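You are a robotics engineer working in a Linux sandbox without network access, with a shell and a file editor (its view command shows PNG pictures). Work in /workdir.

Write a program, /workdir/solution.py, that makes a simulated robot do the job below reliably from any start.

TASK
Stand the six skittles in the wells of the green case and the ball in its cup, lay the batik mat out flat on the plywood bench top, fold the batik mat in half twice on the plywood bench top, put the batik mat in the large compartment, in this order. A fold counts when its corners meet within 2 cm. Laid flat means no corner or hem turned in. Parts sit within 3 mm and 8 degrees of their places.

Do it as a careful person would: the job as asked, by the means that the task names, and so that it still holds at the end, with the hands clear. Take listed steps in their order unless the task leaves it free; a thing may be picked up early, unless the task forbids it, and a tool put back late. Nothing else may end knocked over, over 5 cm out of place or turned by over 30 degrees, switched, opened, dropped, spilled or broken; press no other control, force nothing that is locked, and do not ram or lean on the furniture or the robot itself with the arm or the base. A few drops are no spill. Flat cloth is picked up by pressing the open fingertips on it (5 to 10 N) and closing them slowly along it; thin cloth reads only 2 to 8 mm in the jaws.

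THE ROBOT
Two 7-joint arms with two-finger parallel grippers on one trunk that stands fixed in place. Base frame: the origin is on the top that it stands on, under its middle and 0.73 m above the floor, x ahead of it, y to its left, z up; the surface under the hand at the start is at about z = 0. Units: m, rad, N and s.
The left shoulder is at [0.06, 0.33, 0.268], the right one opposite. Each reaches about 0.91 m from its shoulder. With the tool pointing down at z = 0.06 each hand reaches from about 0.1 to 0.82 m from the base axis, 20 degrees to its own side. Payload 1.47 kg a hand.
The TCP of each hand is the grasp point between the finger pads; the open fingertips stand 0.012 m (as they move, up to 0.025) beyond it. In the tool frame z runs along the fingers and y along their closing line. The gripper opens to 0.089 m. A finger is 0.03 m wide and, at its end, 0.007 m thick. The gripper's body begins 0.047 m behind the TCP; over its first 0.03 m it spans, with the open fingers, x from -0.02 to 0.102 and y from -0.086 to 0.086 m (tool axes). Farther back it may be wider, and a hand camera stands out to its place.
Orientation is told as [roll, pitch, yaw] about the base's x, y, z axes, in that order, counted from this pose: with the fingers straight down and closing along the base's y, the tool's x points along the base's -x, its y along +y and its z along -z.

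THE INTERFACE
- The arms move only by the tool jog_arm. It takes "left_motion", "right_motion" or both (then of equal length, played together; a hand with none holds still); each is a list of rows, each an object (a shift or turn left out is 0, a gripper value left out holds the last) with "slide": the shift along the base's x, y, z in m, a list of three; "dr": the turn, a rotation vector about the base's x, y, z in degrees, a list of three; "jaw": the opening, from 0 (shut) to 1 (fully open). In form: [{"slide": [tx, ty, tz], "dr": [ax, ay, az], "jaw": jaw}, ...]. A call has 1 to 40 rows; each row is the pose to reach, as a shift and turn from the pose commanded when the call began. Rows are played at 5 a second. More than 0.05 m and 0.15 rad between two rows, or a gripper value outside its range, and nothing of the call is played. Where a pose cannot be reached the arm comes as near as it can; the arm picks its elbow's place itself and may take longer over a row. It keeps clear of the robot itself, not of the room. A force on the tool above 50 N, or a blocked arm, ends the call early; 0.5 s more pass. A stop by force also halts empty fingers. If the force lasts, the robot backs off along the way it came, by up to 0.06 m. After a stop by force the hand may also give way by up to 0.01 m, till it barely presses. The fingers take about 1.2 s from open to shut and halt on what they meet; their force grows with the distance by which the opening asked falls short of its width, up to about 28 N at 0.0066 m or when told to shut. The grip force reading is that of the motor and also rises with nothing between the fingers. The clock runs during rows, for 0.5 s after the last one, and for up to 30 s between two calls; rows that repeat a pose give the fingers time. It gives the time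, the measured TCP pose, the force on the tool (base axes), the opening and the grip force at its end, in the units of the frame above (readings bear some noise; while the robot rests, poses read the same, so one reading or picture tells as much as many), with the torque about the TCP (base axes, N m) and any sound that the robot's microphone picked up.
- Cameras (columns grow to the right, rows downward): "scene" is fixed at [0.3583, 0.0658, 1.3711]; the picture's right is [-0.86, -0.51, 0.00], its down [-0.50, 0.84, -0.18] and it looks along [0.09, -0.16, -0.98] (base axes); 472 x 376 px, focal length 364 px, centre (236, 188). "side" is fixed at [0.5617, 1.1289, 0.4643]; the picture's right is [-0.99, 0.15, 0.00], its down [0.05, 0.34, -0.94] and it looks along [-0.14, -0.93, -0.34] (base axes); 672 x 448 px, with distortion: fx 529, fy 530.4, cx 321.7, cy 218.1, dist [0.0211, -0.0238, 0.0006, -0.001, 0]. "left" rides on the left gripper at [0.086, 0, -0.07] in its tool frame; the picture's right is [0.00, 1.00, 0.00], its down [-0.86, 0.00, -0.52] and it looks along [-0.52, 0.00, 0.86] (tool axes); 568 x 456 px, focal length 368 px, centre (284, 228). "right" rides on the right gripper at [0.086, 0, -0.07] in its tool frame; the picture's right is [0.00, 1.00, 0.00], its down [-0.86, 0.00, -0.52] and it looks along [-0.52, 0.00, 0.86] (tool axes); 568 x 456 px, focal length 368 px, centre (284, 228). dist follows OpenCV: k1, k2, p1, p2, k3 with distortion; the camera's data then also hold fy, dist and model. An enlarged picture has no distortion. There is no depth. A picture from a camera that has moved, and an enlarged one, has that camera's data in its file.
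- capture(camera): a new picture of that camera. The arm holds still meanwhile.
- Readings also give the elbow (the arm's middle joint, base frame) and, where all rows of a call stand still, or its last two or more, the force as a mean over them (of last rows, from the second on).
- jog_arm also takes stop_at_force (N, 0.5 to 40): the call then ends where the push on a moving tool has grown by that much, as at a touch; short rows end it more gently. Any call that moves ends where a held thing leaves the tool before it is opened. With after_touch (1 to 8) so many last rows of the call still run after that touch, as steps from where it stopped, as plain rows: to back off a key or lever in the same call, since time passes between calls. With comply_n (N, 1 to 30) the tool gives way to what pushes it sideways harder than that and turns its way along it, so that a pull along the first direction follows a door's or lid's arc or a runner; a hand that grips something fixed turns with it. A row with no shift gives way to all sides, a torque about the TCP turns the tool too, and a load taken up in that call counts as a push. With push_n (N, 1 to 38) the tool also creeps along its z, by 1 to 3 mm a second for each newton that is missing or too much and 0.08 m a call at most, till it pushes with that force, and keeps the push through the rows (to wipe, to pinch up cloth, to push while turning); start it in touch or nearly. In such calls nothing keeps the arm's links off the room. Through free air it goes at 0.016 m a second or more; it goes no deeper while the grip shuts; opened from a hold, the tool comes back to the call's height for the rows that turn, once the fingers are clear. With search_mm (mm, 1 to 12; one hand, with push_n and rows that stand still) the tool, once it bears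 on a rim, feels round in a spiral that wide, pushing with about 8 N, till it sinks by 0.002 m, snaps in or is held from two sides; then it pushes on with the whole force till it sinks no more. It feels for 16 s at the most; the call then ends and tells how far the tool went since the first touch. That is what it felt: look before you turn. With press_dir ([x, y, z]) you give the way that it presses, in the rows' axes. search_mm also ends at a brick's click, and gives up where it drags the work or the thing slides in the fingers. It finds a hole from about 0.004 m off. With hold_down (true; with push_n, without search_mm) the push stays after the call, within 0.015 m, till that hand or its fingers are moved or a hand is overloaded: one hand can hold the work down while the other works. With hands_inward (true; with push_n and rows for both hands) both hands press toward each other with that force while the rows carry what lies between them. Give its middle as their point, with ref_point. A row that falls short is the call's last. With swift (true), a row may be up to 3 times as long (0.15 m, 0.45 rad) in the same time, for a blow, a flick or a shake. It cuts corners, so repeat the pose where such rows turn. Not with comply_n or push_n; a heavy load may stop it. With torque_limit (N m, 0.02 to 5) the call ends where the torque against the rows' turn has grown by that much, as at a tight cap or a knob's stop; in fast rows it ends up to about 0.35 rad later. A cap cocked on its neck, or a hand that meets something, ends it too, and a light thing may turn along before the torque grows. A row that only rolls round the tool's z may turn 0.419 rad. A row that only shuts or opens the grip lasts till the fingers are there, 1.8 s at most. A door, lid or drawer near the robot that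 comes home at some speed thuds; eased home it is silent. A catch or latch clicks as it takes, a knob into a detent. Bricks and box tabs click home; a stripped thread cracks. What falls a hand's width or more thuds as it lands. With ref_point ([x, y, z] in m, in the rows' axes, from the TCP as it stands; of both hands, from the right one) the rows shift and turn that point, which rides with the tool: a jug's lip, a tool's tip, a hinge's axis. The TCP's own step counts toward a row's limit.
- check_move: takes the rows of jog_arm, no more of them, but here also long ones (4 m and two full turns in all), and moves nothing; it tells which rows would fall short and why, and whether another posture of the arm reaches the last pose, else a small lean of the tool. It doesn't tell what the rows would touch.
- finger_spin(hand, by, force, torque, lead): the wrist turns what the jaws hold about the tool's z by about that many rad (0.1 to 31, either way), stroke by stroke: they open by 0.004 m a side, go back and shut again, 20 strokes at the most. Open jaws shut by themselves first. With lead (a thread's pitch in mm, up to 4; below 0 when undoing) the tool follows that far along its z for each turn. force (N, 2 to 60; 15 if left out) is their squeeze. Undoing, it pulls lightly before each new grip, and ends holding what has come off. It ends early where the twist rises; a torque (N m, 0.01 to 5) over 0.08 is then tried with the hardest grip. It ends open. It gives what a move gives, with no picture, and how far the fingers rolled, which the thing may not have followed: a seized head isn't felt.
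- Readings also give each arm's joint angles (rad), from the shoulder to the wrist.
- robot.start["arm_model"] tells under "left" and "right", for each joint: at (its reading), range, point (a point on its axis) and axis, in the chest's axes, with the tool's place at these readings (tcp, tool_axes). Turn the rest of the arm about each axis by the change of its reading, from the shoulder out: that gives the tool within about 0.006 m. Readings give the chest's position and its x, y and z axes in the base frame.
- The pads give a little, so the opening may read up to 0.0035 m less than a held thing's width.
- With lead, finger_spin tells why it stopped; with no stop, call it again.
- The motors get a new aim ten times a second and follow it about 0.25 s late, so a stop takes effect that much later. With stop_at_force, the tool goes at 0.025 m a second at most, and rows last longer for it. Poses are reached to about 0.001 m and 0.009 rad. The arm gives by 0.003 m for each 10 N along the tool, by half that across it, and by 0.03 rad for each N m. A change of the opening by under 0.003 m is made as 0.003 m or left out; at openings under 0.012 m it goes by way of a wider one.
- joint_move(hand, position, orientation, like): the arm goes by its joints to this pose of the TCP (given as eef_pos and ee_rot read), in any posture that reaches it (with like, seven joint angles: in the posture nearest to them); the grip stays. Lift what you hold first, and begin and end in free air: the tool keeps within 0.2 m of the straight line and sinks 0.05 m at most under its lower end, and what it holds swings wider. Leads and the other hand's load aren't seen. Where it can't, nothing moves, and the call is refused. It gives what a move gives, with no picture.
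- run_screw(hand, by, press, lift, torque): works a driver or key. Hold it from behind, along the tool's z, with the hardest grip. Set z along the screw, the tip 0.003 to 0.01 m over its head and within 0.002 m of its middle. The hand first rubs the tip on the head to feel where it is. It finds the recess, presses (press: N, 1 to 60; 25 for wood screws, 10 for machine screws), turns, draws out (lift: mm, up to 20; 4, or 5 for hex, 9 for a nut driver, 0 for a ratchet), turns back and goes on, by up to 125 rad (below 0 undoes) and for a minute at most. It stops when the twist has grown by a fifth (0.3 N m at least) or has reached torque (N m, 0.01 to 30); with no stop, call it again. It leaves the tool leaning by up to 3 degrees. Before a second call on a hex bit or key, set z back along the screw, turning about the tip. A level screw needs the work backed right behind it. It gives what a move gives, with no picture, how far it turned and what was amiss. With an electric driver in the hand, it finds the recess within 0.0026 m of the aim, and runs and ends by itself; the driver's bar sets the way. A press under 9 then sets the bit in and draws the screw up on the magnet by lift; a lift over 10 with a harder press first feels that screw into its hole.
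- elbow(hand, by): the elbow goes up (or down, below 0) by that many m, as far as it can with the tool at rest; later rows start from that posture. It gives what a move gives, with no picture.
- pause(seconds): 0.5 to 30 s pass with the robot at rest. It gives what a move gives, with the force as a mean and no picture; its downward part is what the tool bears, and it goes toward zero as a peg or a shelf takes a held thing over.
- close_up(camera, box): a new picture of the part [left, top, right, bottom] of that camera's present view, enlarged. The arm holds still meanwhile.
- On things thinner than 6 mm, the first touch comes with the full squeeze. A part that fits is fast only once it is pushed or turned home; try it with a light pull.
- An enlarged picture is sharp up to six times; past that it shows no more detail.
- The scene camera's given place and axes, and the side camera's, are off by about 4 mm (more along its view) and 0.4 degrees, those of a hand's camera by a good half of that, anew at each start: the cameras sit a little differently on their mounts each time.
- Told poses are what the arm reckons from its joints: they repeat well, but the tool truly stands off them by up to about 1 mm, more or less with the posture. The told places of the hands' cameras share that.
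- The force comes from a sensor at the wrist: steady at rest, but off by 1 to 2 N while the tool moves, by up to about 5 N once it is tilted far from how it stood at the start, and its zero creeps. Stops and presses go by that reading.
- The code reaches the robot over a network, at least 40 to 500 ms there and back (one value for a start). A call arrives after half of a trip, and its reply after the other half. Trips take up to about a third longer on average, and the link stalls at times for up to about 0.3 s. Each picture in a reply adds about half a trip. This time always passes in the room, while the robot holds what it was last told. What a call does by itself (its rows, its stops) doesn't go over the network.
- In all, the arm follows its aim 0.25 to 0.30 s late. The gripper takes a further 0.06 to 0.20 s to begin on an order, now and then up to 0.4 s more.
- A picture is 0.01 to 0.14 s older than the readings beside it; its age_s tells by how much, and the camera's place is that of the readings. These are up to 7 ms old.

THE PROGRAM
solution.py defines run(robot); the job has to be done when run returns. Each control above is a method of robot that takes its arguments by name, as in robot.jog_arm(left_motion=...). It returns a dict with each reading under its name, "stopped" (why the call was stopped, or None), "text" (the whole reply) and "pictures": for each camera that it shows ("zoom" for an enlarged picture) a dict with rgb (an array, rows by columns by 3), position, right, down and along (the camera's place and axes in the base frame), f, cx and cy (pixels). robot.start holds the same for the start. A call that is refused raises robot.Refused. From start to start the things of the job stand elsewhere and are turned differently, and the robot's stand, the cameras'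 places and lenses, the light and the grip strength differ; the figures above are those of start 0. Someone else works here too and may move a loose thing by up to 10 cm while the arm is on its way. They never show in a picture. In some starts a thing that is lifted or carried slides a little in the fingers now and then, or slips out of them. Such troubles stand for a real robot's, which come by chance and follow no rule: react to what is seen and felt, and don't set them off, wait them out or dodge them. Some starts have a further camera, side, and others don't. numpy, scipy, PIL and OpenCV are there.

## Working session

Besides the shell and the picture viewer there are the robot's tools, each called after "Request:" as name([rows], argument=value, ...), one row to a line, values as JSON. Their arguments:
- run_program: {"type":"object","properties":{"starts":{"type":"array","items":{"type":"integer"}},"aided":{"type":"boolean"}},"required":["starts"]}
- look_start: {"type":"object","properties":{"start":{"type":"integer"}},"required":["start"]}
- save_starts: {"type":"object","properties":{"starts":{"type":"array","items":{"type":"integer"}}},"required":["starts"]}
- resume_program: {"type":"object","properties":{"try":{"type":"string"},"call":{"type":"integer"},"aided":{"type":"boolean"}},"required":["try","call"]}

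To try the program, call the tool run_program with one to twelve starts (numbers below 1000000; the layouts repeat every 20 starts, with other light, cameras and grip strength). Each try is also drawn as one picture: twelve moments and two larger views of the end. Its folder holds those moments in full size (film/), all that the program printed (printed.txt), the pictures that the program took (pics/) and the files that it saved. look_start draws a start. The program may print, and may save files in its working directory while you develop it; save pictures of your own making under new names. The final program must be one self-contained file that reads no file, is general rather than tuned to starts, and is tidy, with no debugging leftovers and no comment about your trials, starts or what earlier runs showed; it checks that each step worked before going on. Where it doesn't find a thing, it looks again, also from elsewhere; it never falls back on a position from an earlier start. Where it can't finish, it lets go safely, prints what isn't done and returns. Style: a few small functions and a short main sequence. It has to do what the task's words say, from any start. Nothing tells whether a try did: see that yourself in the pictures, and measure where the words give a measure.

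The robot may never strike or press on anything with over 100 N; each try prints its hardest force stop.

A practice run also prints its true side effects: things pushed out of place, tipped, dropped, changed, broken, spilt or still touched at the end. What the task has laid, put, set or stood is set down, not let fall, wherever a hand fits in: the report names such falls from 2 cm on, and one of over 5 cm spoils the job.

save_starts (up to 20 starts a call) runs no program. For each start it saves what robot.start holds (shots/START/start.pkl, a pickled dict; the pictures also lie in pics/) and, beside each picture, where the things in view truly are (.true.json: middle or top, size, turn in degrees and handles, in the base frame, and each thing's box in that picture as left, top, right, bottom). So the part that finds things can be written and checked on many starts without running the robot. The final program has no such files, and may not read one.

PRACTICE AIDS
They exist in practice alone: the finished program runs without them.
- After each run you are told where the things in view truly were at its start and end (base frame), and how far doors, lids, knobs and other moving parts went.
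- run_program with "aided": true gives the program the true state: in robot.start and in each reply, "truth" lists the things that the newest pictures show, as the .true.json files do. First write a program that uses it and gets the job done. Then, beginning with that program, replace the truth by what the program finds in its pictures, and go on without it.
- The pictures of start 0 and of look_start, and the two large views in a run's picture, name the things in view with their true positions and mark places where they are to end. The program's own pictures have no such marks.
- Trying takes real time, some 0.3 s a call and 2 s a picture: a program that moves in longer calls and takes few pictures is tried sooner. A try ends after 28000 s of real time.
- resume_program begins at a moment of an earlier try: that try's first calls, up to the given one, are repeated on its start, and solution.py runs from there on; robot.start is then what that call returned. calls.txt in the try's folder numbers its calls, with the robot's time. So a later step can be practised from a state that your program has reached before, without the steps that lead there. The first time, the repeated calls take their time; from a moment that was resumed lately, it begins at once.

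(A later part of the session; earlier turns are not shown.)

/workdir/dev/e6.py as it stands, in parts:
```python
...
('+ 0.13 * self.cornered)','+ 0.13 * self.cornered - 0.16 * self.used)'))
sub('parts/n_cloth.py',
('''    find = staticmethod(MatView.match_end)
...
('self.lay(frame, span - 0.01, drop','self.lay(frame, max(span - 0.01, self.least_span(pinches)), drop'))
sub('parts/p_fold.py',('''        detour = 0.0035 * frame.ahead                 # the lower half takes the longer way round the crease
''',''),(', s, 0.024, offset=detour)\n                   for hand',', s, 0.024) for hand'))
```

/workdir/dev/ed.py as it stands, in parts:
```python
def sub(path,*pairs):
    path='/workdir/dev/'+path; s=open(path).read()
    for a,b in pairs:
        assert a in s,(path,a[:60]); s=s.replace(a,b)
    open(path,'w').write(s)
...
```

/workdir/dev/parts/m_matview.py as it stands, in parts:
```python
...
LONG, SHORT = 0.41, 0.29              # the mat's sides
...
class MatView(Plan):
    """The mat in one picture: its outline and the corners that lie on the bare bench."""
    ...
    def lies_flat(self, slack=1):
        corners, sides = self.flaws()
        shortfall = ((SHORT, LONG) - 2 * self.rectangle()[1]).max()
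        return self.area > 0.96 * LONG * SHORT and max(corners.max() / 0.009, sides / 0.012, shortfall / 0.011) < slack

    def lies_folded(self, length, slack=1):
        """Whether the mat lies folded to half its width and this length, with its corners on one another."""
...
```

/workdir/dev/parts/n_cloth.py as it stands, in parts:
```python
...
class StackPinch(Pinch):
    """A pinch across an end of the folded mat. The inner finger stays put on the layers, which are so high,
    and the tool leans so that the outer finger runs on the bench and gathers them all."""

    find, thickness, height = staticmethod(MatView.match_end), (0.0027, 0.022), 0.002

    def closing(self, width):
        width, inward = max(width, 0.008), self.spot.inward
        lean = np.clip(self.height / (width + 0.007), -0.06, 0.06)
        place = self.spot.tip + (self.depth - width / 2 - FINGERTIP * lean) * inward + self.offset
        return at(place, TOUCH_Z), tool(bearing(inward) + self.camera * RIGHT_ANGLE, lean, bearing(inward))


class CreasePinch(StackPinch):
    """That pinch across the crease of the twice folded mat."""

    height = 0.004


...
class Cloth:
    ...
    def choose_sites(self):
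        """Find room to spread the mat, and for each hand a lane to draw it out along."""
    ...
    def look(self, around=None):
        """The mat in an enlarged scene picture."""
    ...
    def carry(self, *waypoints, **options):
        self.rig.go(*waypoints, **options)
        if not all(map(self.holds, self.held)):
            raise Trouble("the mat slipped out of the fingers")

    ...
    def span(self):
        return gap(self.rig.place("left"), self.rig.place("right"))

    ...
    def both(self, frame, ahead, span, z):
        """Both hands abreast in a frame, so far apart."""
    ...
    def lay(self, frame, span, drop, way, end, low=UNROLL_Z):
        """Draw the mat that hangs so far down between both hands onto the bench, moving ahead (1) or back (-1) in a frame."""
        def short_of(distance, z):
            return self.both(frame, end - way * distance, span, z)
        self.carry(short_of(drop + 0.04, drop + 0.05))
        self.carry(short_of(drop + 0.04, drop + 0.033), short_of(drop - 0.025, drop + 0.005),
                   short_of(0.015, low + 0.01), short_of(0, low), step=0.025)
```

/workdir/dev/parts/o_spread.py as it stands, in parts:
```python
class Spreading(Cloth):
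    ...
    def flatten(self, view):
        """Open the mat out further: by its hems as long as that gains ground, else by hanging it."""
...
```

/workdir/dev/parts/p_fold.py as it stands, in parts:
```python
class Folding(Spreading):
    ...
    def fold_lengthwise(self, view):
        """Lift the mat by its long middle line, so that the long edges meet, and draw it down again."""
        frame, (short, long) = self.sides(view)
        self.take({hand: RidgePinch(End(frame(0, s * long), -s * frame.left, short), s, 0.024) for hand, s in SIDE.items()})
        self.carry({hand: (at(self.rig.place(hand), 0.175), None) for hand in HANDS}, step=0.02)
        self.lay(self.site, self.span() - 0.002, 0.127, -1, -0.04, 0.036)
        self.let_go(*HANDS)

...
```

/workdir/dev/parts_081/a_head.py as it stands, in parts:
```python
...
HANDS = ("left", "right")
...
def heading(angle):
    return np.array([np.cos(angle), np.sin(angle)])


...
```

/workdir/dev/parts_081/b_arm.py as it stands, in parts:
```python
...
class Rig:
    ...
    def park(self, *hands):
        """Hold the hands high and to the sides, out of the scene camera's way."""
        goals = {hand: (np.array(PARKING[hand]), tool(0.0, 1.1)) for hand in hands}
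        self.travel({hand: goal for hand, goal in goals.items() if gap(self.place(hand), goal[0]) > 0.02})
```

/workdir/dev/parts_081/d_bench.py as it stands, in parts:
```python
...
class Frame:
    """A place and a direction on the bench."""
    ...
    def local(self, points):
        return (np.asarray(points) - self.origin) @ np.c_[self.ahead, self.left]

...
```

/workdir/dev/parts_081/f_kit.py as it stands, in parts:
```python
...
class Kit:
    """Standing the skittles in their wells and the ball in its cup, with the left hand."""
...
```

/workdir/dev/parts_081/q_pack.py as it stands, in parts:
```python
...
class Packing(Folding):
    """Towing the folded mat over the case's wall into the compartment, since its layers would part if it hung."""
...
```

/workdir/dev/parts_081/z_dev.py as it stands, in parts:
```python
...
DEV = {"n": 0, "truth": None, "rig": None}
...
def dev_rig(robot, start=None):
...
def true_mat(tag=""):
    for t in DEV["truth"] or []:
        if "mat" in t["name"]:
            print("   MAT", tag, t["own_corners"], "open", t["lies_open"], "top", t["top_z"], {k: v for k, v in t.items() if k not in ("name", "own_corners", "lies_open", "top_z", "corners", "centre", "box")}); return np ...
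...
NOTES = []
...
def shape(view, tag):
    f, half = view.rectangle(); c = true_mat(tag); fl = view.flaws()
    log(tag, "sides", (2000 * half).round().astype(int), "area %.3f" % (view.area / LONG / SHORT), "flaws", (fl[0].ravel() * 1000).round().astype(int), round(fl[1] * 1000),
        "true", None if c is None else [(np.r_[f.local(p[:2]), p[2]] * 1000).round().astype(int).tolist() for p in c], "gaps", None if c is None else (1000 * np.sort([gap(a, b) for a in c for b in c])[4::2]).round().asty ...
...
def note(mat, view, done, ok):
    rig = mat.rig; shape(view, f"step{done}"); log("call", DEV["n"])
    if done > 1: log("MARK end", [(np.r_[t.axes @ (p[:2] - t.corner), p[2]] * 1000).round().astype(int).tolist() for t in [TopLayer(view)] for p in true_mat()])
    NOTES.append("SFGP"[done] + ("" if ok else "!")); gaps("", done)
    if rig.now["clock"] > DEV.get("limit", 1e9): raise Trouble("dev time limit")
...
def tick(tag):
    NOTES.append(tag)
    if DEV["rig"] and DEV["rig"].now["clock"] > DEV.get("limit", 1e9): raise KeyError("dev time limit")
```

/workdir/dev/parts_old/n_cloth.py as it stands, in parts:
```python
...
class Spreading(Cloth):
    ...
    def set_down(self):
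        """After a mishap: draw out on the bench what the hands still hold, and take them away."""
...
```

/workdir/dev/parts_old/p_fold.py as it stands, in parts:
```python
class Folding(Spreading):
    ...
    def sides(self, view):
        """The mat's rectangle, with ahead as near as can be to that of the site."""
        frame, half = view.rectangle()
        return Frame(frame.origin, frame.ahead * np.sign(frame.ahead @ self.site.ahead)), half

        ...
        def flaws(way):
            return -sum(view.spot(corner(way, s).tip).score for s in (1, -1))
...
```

```bash
cd /workdir; cat dev/parts/m_matview.py; cat dev/main_all.py dev/main_s.py dev/main_x26.py
```

```text
# ---------------------------------------------------------------- seeing the mat

LONG, SHORT = 0.41, 0.29              # the mat's sides
DOT_ROWS = 0.0161                     # from one lengthwise row of the print's dots to the next


class Spot:
    """A point on the mat's outline and the direction into the cloth from it."""

    def __init__(self, tip, inward, score=0.0, alone=False):
        self.tip, self.inward, self.score, self.alone = tip, unit(inward), score, alone
        self.clean = score > 0.8 and alone


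class End(Spot):
    """The middle of an end of the flat or folded mat."""

    def __init__(self, tip, inward, half_width):
        super().__init__(tip, inward)
        self.half_width = half_width


class MatView(Plan):
    """The mat in one picture: its outline and the corners that lie on the bare bench."""

    def __init__(self, picture, middle, half=0.35):
        super().__init__(picture, middle, half)
        self.outline, self.corners = None, []
        indigo = (self.u > 0.5) & (self.v > 0.42) & (self.v > 0.5 * self.u) & (self.light > 12)
        indigo = cv2.morphologyEx(indigo.astype(np.uint8), cv2.MORPH_OPEN, disc(1))
        if indigo.sum() < 200:
            return
        self.blue = np.clip(self.u / np.percentile(self.u[indigo > 0], 70), 0, 1.1)
        green = (self.u > 0.2) & (self.v < 0.3 * self.u)
        printed = (cv2.dilate(indigo, disc(16)) > 0) & (abs(self.u) > 0.12) & ~green & (self.light > 35)
        printed = cv2.erode(cv2.morphologyEx(printed.astype(np.uint8) | indigo, cv2.MORPH_CLOSE, disc(3)), disc(3))
        cloth = (printed > 0) | (self.blue > 0.5) & (cv2.dilate(indigo, disc(2)) > 0)
        cloth = cv2.morphologyEx(cloth.astype(np.uint8), cv2.MORPH_CLOSE, disc(5))
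        outlines = cv2.findContours(cloth, cv2.RETR_EXTERNAL, cv2.CHAIN_APPROX_NONE)[0]
        outlines = [o for o in outlines if cv2.contourArea(o) > 1500 and self.patterned(o)]
        if outlines:
            best = max(outlines, key=cv2.contourArea)
            self.mask = cv2.drawContours(np.zeros_like(indigo), [best], -1, 1, -1)
            self.outline = self.places(best[::-1, 0])
            self.area = self.mask.sum() * self.cell ** 2
            self.middle = self.places(ndimage.center_of_mass(self.mask)[::-1])
            self.whole = not (self.mask & ~ndimage.binary_erosion(self.seen, iterations=4)).any()
            self.corners = self.find_corners()

    def patterned(self, outline):
        inside = cv2.drawContours(np.zeros(self.u.shape, np.uint8), [outline], -1, 1, -1) > 0
        return (self.u[inside] < 0).mean() > 0.02

    def hemmed(self, stations, inward):
        """How clearly (0 to 1) the hem's cream line shows just inside each of these points of the outline."""
        depths = np.arange(-0.005, 0.0155, 0.001)
        profile = np.nan_to_num(self.read(self.blue, stations[:, None] + depths[:, None] * np.atleast_2d(inward)[:, None]))
        dip = np.max([np.minimum(profile[:, k - 3], profile[:, k + 3]) - profile[:, k] for k in range(9, 18)], 0)
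        return np.clip(dip / 0.2, 0, 1) * (profile[:, 7:9].max(1) > 0.65)

    def alone(self, tip, a, b):
        """Whether the bench is bare beside both hems of a corner, where the fingers come down."""
        steps, offs = np.arange(0, 0.046, 0.005)[:, None, None], np.array([0.007, 0.013, 0.019])[:, None]
        beside = np.r_[tip + steps * a - offs * left_of(a), tip + steps * b + offs * left_of(b)]
        return np.nan_to_num(self.read(self.mask, beside)).mean() < 0.06

    def find_corners(self):
        """The corners of the outline, those that best show themselves as the mat's own first."""
        ring, n = self.outline, len(self.outline)
        back, ahead = np.roll(ring, 22, 0) - ring, np.roll(ring, -22, 0) - ring
        inner = np.arctan2(ahead[:, 0] * back[:, 1] - ahead[:, 1] * back[:, 0], (ahead * back).sum(1)) % (2 * np.pi)
        found = []
        for i in np.flatnonzero((inner < 2.3) & (inner == ndimage.minimum_filter1d(inner, 35, mode="wrap"))):
            fits = [self.fit_corner([ring[(i + way * np.arange(skip, skip + 20)) % n] for way in (1, -1)], ring[i])
                    for skip in (4, 13)]
            best = max(filter(None, fits), key=lambda corner: corner.score, default=None)
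            if best and not any(gap(best.tip, corner.tip) < 0.015 for corner in found):
                found.append(best)
        return sorted(found, key=lambda corner: -corner.score - corner.alone)

    def fit_corner(self, sides, apex):
        """The corner between two pieces of the outline that lead away from its apex, or None."""
        ways = [np.linalg.svd(side - side.mean(0))[2][0] for side in sides]
        a, b = (way * np.sign(way @ (side[-1] - side[0])) for way, side in zip(ways, sides))
        if not 0.6 < (bearing(b) - bearing(a)) % (2 * np.pi) < 2.1:
            return None
        tip = sides[0].mean(0) + a * np.linalg.solve(np.c_[a, -b], sides[1].mean(0) - sides[0].mean(0))[0]
        score = min(self.hemmed(sides[0][2:], left_of(a)).mean(), self.hemmed(sides[1][2:], -left_of(b)).mean())
        if gap(tip, apex) < 0.02:
            return Spot(tip + max((apex - tip) @ unit(a + b), 0) * unit(a + b), a + b, score, self.alone(tip, a, b))

    def hems(self):
        """Spots all round the outline, every 5 mm, scored by how well a single hem can be pinched there."""
        ring = ndimage.gaussian_filter1d(self.outline, 2, axis=0, mode="wrap")
        def normals(reach):
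            along = np.roll(ring, -reach, 0) - np.roll(ring, reach, 0)
            return left_of(along.T).T / np.maximum(np.linalg.norm(along, axis=1, keepdims=True), 1e-6)
        shown = ndimage.uniform_filter1d(self.hemmed(ring, normals(5)), 25, mode="wrap")
        spots = []
        for tip, inward, score in zip(ring[::5], normals(14)[::5], shown[::5]):
            beside = tip + np.linspace(-0.015, 0.015, 7)[:, None] * left_of(inward)
            fingers = np.nan_to_num(self.read(self.mask, [beside - 0.007 * inward, beside - 0.016 * inward, beside + 0.01 * inward]))
            near_corner = any(gap(tip, c.tip) < (0.042 if c.score > 0.5 else 0.02) for c in self.corners)
            spots.append(Spot(tip, inward, score, fingers[:2].mean() < 0.1 and fingers[2].min() > 0.5 and not near_corner))
        return spots

    def spot(self, tip):
        """The corner at a point of the outline, or else that point with the way into the cloth."""
        for corner in self.corners:
            if gap(corner.tip, tip) < 0.012:
                return corner
        cells = self.places(np.argwhere(self.mask)[:, ::-1])
        return Spot(tip, cells[np.linalg.norm(cells - tip, axis=1) < 0.04].mean(0) - tip)

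    def match(self, spot):
        """A spot that was seen in another picture, as it lies in this one; None if it isn't there."""
        if self.outline is None:
            return None
        near = self.outline[np.linalg.norm(self.outline - spot.tip, axis=1) < 0.03]
        same = [c for c in self.corners if gap(c.tip, spot.tip) < 0.03 and c.inward @ spot.inward > 0.8
                and c.score > spot.score - 0.6]
        if same:
            return min(same, key=lambda c: gap(c.tip, spot.tip))
        return self.spot(near[np.argmin(near @ spot.inward)]) if len(near) else None

    def match_hem(self, spot):
        """A spot on a hem that was seen in another picture, as it lies in this one."""
        hems = [] if self.outline is None else self.hems()
        return min((hem for hem in hems if gap(hem.tip, spot.tip) < 0.025 and hem.inward @ spot.inward > 0.7), default=None,
                   key=lambda hem: abs((hem.tip - spot.tip) @ left_of(spot.inward)) - 0.01 * (hem.alone + hem.score))

    def match_side(self, spot):
        """A spot on a straight side of the mat that was seen in another picture, as it lies in this one."""
        if self.outline is None:
            return None
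        depth, along = ((self.outline - spot.tip) @ np.c_[spot.inward, left_of(spot.inward)]).T
        near = (abs(depth) < 0.03) & (abs(along) < 0.035)
        if near.sum() < 30:
            return None
        slope, shift = np.polyfit(along[near], depth[near], 1)
        return Spot(spot.tip + shift * spot.inward, spot.inward - slope * left_of(spot.inward))

    def match_end(self, spot):
        """The middle of an end of the mat that was seen in another picture, as it lies in this one."""
        end = self.match_side(spot)
        if end is None:
            return None
        depth, along = ((self.outline - end.tip) @ np.c_[spot.inward, left_of(spot.inward)]).T
        sides = [along[(abs(depth - 0.05) < 0.02) & (abs(along - way * spot.half_width) < 0.025)] for way in (1, -1)]
        if min(map(len, sides)) < 15:
            return None
        return End(end.tip + np.mean([np.median(side) for side in sides]) * left_of(spot.inward), spot.inward, spot.half_width)

    def orange(self):
        """The dots of the print."""
        return cv2.GaussianBlur(np.clip((0.15 - self.u) / 0.4, 0, 1) * self.mask, (0, 0), 1.5)

    def match_middle(self, spot):
        """The middle of an end of the flat mat, by the rows of dots: unlike the hems, these don't curl."""
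        end = self.match_end(spot)
        if end is None:
            return None
        across, orange, rows = left_of(end.inward), self.orange(), DOT_ROWS * np.arange(-8.5, 9)
        lines = end.tip + np.arange(0.02, 0.075, 0.002)[:, None, None] * end.inward + rows[:, None] * across
        weights = np.r_[-4, 2 - abs(rows[1:-1]) / (SHORT / 2), -4]
        shift = max(np.arange(-0.012, 0.0121, 0.0005),
                    key=lambda shift: np.nan_to_num(self.read(orange, lines + shift * across)).mean(0) @ weights)
        log("middle", shift)
        return End(end.tip + shift * across, end.inward, end.half_width)

    def rectangle(self):
        """The rectangle that most of the outline follows: a frame with its long sides running left, and its half sides."""
        middle, sides, angle = cv2.minAreaRect(np.float32(self.outline * 1000))
        rough = Frame(np.array(middle) / 1000, heading(np.radians(angle + 90 * (sides[0] > sides[1]))))
        def fit(x):
            offsets = (abs(rough.moved(x[:3]).local(self.outline[::3])) - x[3:]).max(1)
            return np.exp(-(offsets / 0.004) ** 2).sum() - np.maximum(abs(offsets), 0.004).sum() * 10
        x = climb(fit, np.r_[0, 0, 0, np.sort(sides) / 2000 - 0.002], np.array([0.003, 0.003, 0.015, 0.003, 0.003]))
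        return rough.moved(x[:3]), x[3:]

    def flaws(self):
        """How far the outline stays from each corner of its rectangle, and from its sides at most."""
        frame, half = self.rectangle()
        outline = frame.local(self.outline)
        corners = [np.linalg.norm(outline - half * (i, j), axis=1).min() for i in (-1, 1) for j in (-1, 1)]
        return np.reshape(corners, (2, 2)), abs((abs(outline) - half).max(1)).max()

    def lies_flat(self, slack=1):
        corners, sides = self.flaws()
        shortfall = ((SHORT, LONG) - 2 * self.rectangle()[1]).max()
        return self.area > 0.96 * LONG * SHORT and max(corners.max() / 0.009, sides / 0.012, shortfall / 0.011) < slack

    def lies_folded(self, length, slack=1):
        """Whether the mat lies folded to half its width and this length, with its corners on one another."""
        corners, sides = self.flaws()
        if max(*abs(2 * self.rectangle()[1] - (SHORT / 2, length)), corners.max(), sides) > 0.018 * slack:
            return False
        tops = [TopLayer(self, [1]), TopLayer(self, [-1])] if length == LONG else [TopLayer(self)]
        return all(top.hidden < 3 * slack and np.hypot(*top.slip) < 0.018 * slack for top in tops)


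class HemPairs:
    """The pairs of spots on the mat's hems that lie far enough apart for two hands. Those last held are rated lower."""

    def __init__(self, view, last):
        spots = view.hems()
        tips, inward, shown = (np.array([getattr(s, name) for s in spots]) for name in ("tip", "inward", "score"))
        usable = np.flatnonzero([spot.alone for spot in spots])
        a, b = (index.ravel() for index in np.meshgrid(usable, usable))
        used = np.array([any(gap(tip, place) < 0.09 for place in last) for tip in tips])
        apart = np.linalg.norm(tips[a] - tips[b], axis=1) > 0.155
        a, b, tips = a[apart], b[apart], tips - view.middle
        self.spots, self.length = [(spots[i], spots[j]) for i, j in zip(a, b)], np.linalg.norm(tips[a] - tips[b], axis=1)
        along = (tips[b] - tips[a]) / self.length[:, None]
        across = left_of(along.T).T
        def on_the_way(amounts):
            return np.r_[0, amounts.cumsum()][b] - np.r_[0, amounts.cumsum()][a] + (b < a) * amounts.sum()
        self.shown, self.used = shown[[a, b]], used[a] & used[b]
        self.facing = np.minimum((inward[a] * along).sum(1), -(inward[b] * along).sum(1))
        self.abreast = np.minimum((inward[a] * across).sum(1), (inward[b] * across).sum(1))
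        self.off_middle = -(tips[a] * across).sum(1)
        swept = (left_of(tips.T).T * np.roll(tips, -1, 0)).sum(1) / 2
        self.bulge = on_the_way(swept) / self.length - self.off_middle / 2
        self.bare = on_the_way(0.005 * (shown < 0.4))
        self.cornered = sum(np.linalg.norm(end + view.middle - corner.tip, axis=1) < 0.025 for corner in view.corners
                            if corner.clean for end in (tips[a] - 0.045 * along, tips[b] + 0.045 * along))
        reach = along @ tips.T
        self.beyond = np.array([(tips[a] * along).sum(1) - reach.min(1), reach.max(1) - (tips[b] * along).sum(1)])

    def best(self, ratings, least):
        order = np.argsort(-ratings)
        log("best", ratings.max(initial=-1).round(3), (ratings > least).sum())
        return [self.spots[i] for i in order[ratings[order] > least]]

    def opposite(self):
        """The pairs that face each other across the mat's middle, the best first."""
        return self.best(self.facing + self.shown.sum(0) - 10 * abs(self.off_middle) - 3 * self.used, 1.1)

    def in_line(self):
        """The pairs that come nearest to being an edge of the mat, which lies to the left of it; the best first."""
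        ratings = (self.length - 4 * abs(self.bulge) - 0.6 * self.bare - 2 * np.maximum(0.044 - self.beyond, 0).sum(0)
                   + 0.05 * (self.abreast + self.shown.sum(0) - 3) + 0.13 * self.cornered - 0.16 * self.used)
        return self.best(np.where((self.abreast > 0.4) & (self.shown.min(0) > 0.5), ratings, -1), 0)


class TopLayer:
    """The top layer of the folded mat, found by its print at a loose corner on one of the given ends.

    Its points are told from that corner: along the side and across the end. hidden counts the dots of the print
    that are not where they belong, and slip is how far the corner lies inside those below it."""

    DOTS = np.array([[(0.0275 + 0.0169 * i, 0.0245 + DOT_ROWS * j) for j in range(7)] for i in range(5)])
    BORDER = np.array([point for t in np.linspace(0.02, 0.1, 15) for point in ((t, 0.013), (0.015, t))])

    def __init__(self, view, ends=(1, -1)):
        orange = view.orange()
        def read(image, points, poses, mirror):
            along, points = heading(poses[:, 2]).T[:, None], points.reshape(-1, 2)
            places = poses[:, None, :2] + points[:, :1] * along + points[:, 1:] * along[..., ::-1] * (-mirror, mirror)
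            return np.nan_to_num(view.read(image, places))
        def score(*fit):
            return read(orange, self.DOTS[:, :5], *fit).mean(1) + 2 * read(view.blue, self.BORDER, *fit).mean(1)
        (frame, (short, long)), insets, fits = view.rectangle(), np.arange(-0.006, 0.04, 0.003), []
        for side, end in itertools.product((1, -1), ends):
            poses = np.array([[*frame(side * (short - a), end * (long - b)), bearing(-end * frame.left) + skew]
                              for a in insets for b in insets for skew in np.linspace(-0.16, 0.16, 7)])
            scores = score(poses, -side * end)
            fits.append((scores.max(), poses[scores.argmax()], -side * end))
        _, pose, mirror = max(fits, key=lambda fit: fit[0])
        pose = climb(lambda x: score(x[None], mirror)[0], pose, np.array([0.002, 0.002, 0.03]))
        self.corner, self.axes = pose[:2], np.array([heading(pose[2]), mirror * left_of(heading(pose[2]))])
        self.hidden = (read(cv2.dilate(orange, disc(4)), self.DOTS, pose[None], mirror) < 0.35).sum()
        along, across = self.axes @ (view.outline - self.corner).T
        lengths, widths = along[abs(across - 0.01) < 0.03], across[abs(along - 0.04) < 0.025]
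        short, overhang = -lengths.min(initial=0), 2 * (lengths.max(initial=0) - LONG / 2) * (len(ends) == 2)
        self.slip = np.array([short if short > 0.006 or overhang <= 0 else -overhang,
                              -widths.min(initial=0) - max(widths.max(initial=0) - SHORT / 2, 0)])
        log("top", self.hidden, (1000 * self.slip).round())


def busyness(plan):
    """Large where small dark blue and light warm patches alternate, as in the mat's print."""
    shade, blue = (image - cv2.GaussianBlur(image, (0, 0), 2.5) for image in (np.log(plan.light + 10), plan.u))
    busy = np.sqrt(np.maximum(-shade * blue, 0))
    busy[cv2.dilate(((plan.u > 0.25) & (plan.v < 0.35 * plan.u) | ~plan.seen).astype(np.uint8), disc(2)) > 0] = 0
    return ndimage.percentile_filter(cv2.blur(busy, (3, 3)), 25, 21)


def spot_mat(picture):
    """The middle of the mat in a whole scene picture, or None."""
    plan = Plan(picture, (0.5, 0.0), 0.65, z=0.01, cell=0.003)
    busy = busyness(plan)
    busy[:, :int((0.14 - plan.origin[0]) / plan.cell)] = 0
    labels = ndimage.label(busy > max(0.35 * busy.max(), 0.02))[0]
    best = labels.flat[busy.argmax()]
    return plan.places(ndimage.center_of_mass(labels == best)[::-1]) if best else None

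DEV.update(limit=950)
work = full
DEV.update(limit=240)
def work(robot):
    rig = dev_rig(robot); kit = Kit(rig); rig.park(*HANDS)
    t = [t for t in DEV["truth"] if "case" in t["name"]][0]
    kit.case = Frame(t["centre"][:2], heading(np.radians(t["yaw"])))
    mat = Packing(rig, kit); mat.choose_sites(); view = mat.look()
    for k in range(6):
        try: mat.flatten(view)
        except Trouble as e:
            print("Looking again", e); NOTES.append(f"<{e}>"[:40]); mat.set_down()
        rig.park(*HANDS); view = mat.look(); shape(view, "spread")
        ok = view.lies_flat(1); NOTES.append("S" + ("" if ok else "!") + f"{view.flaws()[0].max()*1000:.0f}@{rig.now['clock']:.0f}")
        if ok: break
        tick("")
    mat.fold_lengthwise(view); rig.park(*HANDS); view = mat.look(); note(mat, view, 1, view.lies_folded(LONG))
    return " ".join(NOTES)
exec(open("/workdir/dev/xlib.py").read())
V = int(open("/workdir/dev/v.txt").read())
def work(robot):
    rig = dev_rig(robot); kit = Kit(rig); rig.park(*HANDS); rig.picture("scene")
    t = [t for t in DEV["truth"] if "case" in t["name"]][0]
    kit.case = Frame(t["centre"][:2], heading(np.radians(t["yaw"])))
    self = mat = Packing(rig, kit); mat.choose_sites(); view = mat.look()
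    frame, (short, long) = self.sides(view)
    self.take({hand: RidgePinch(End(frame(0, s * long), -s * frame.left, short), s, 0.024) for hand, s in SIDE.items()})
    self.carry({hand: (at(self.rig.place(hand), 0.175), None) for hand in HANDS}, step=0.02)
    span = self.span() - 0.002
    def st(a, z): return self.both(self.site, a, span, z)
    def rep(tag):
        rig.close_up(self.site.origin, 0.3); corners(rig, self.site, tag, False); peek(rig, at(self.site(0.1, 0.2), 0.04), 0.12)
    self.carry(st(0.2, 0.185)); rep("hang")
    self.carry(st(0.2, 0.16), st(0.185, 0.148), st(0.12, 0.13), step=0.02); rep("a")
    self.carry(st(0.06, 0.11), step=0.02); rep("b")
    self.carry(st(-0.025, 0.046), st(-0.04, 0.036), step=0.02); rep("c")
    self.carry(st(-0.12, 0.036), step=0.02); rep("d")
    self.let_go(*HANDS); rig.park(*HANDS); view = mat.look(); corners(rig, self.site, "end", False); note(mat, view, 1, view.lies_folded(LONG))
    return " ".join(NOTES) + "\n" + results()
```

```bash
cd /workdir/dev; cp -r parts parts_082; cat > e7.py <<'EOF'
from ed import *
sub("parts/p_fold.py",
 ('''        """Lift the mat by its long middle line, so that the long edges meet, and draw it down again."""''',
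  '''        """Lift the mat by its long middle line, so that the long edges meet, and draw it down again.

        The hems trail on the bench for a good way, which unrolls corners that would else be tucked under."""'''),
 ('''        self.lay(self.site, self.span() - 0.002, 0.127, -1, -0.04, 0.036)
''', '''        descent = ((0.18, 0.185), (0.18, 0.16), (0.165, 0.148), (0.1, 0.13), (0.04, 0.11), (-0.045, 0.046), (-0.06, 0.036))
        waypoints = [self.both(self.site, ahead, self.span() - 0.002, z) for ahead, z in descent]
        self.carry(waypoints[0])
        self.carry(*waypoints[1:], step=0.02)
'''))
sub("parts/n_cloth.py",
 ("staticmethod(MatView.match_end), (0.0027, 0.022), 0.002", "staticmethod(MatView.match_end), (0.0027, 0.0093), 0.002"),
 ('''    height = 0.004
''', '''    thickness, height = (0.0027, 0.022), 0.004
'''))
EOF
python3 e7.py
cat > main_s2.py <<'EOF'
DEV.update(limit=330)
def work(robot):
    rig = dev_rig(robot); kit = Kit(rig); rig.park(*HANDS)
    t = [t for t in DEV["truth"] if "case" in t["name"]][0]
    kit.case = Frame(t["centre"][:2], heading(np.radians(t["yaw"])))
    mat = Packing(rig, kit); mat.choose_sites(); view = mat.look()
    for k in range(7):
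        try: mat.flatten(view)
        except Trouble as e:
            print("Looking again", e); NOTES.append(f"<{e}>"[:40]); mat.set_down()
        rig.park(*HANDS); view = mat.look(); shape(view, "spread")
        ok = view.lies_flat(1.6); NOTES.append("S" + ("" if ok else "!") + f"{view.flaws()[0].max()*1000:.0f}@{rig.now['clock']:.0f}")
        if ok: break
        tick("")
    c = true_mat(); f = mat.sides(view)[0]
    NOTES.append("near" + "/".join(f"{p[2]*1000:.0f}" for p in sorted(c, key=lambda p: f.local(p[:2])[1]) if f.local(p[:2])[0] < 0) + "far" + "/".join(f"{p[2]*1000:.0f}" for p in sorted(c, key=lambda p: f.local(p[:2])[1]) if f.local(p[:2])[0] > 0))
    DEV.update(limit=1e9)
    mat.fold_lengthwise(view); rig.park(*HANDS); view = mat.look(); note(mat, view, 1, view.lies_folded(LONG))
    return " ".join(NOTES)
EOF
cd ..; dev/mk.sh dev/main_s2.py; grep -h "behind" runs/081*/log.txt | head -30; grep -n "def st" -A3 dev/xlib.py | head
```

```text
   behind 0.0
   behind 0.0
   behind 0.0
   behind 0.99187624
   behind 0.83041734
   behind 1.0
   behind 0.0
   behind 0.0
   behind 0.0
   behind 0.0
   behind 0.9687498
   behind 0.0
32:def stack(tag, angle, order=[]):
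33-    c = np.array([t for t in DEV["truth"] if "mat" in t["name"]][0]["own_corners"])
34-    if not order: order += list(np.argsort(c[:, 2]))
35-    f = Frame(c[order[0], :2], heading(angle))
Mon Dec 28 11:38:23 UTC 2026
```

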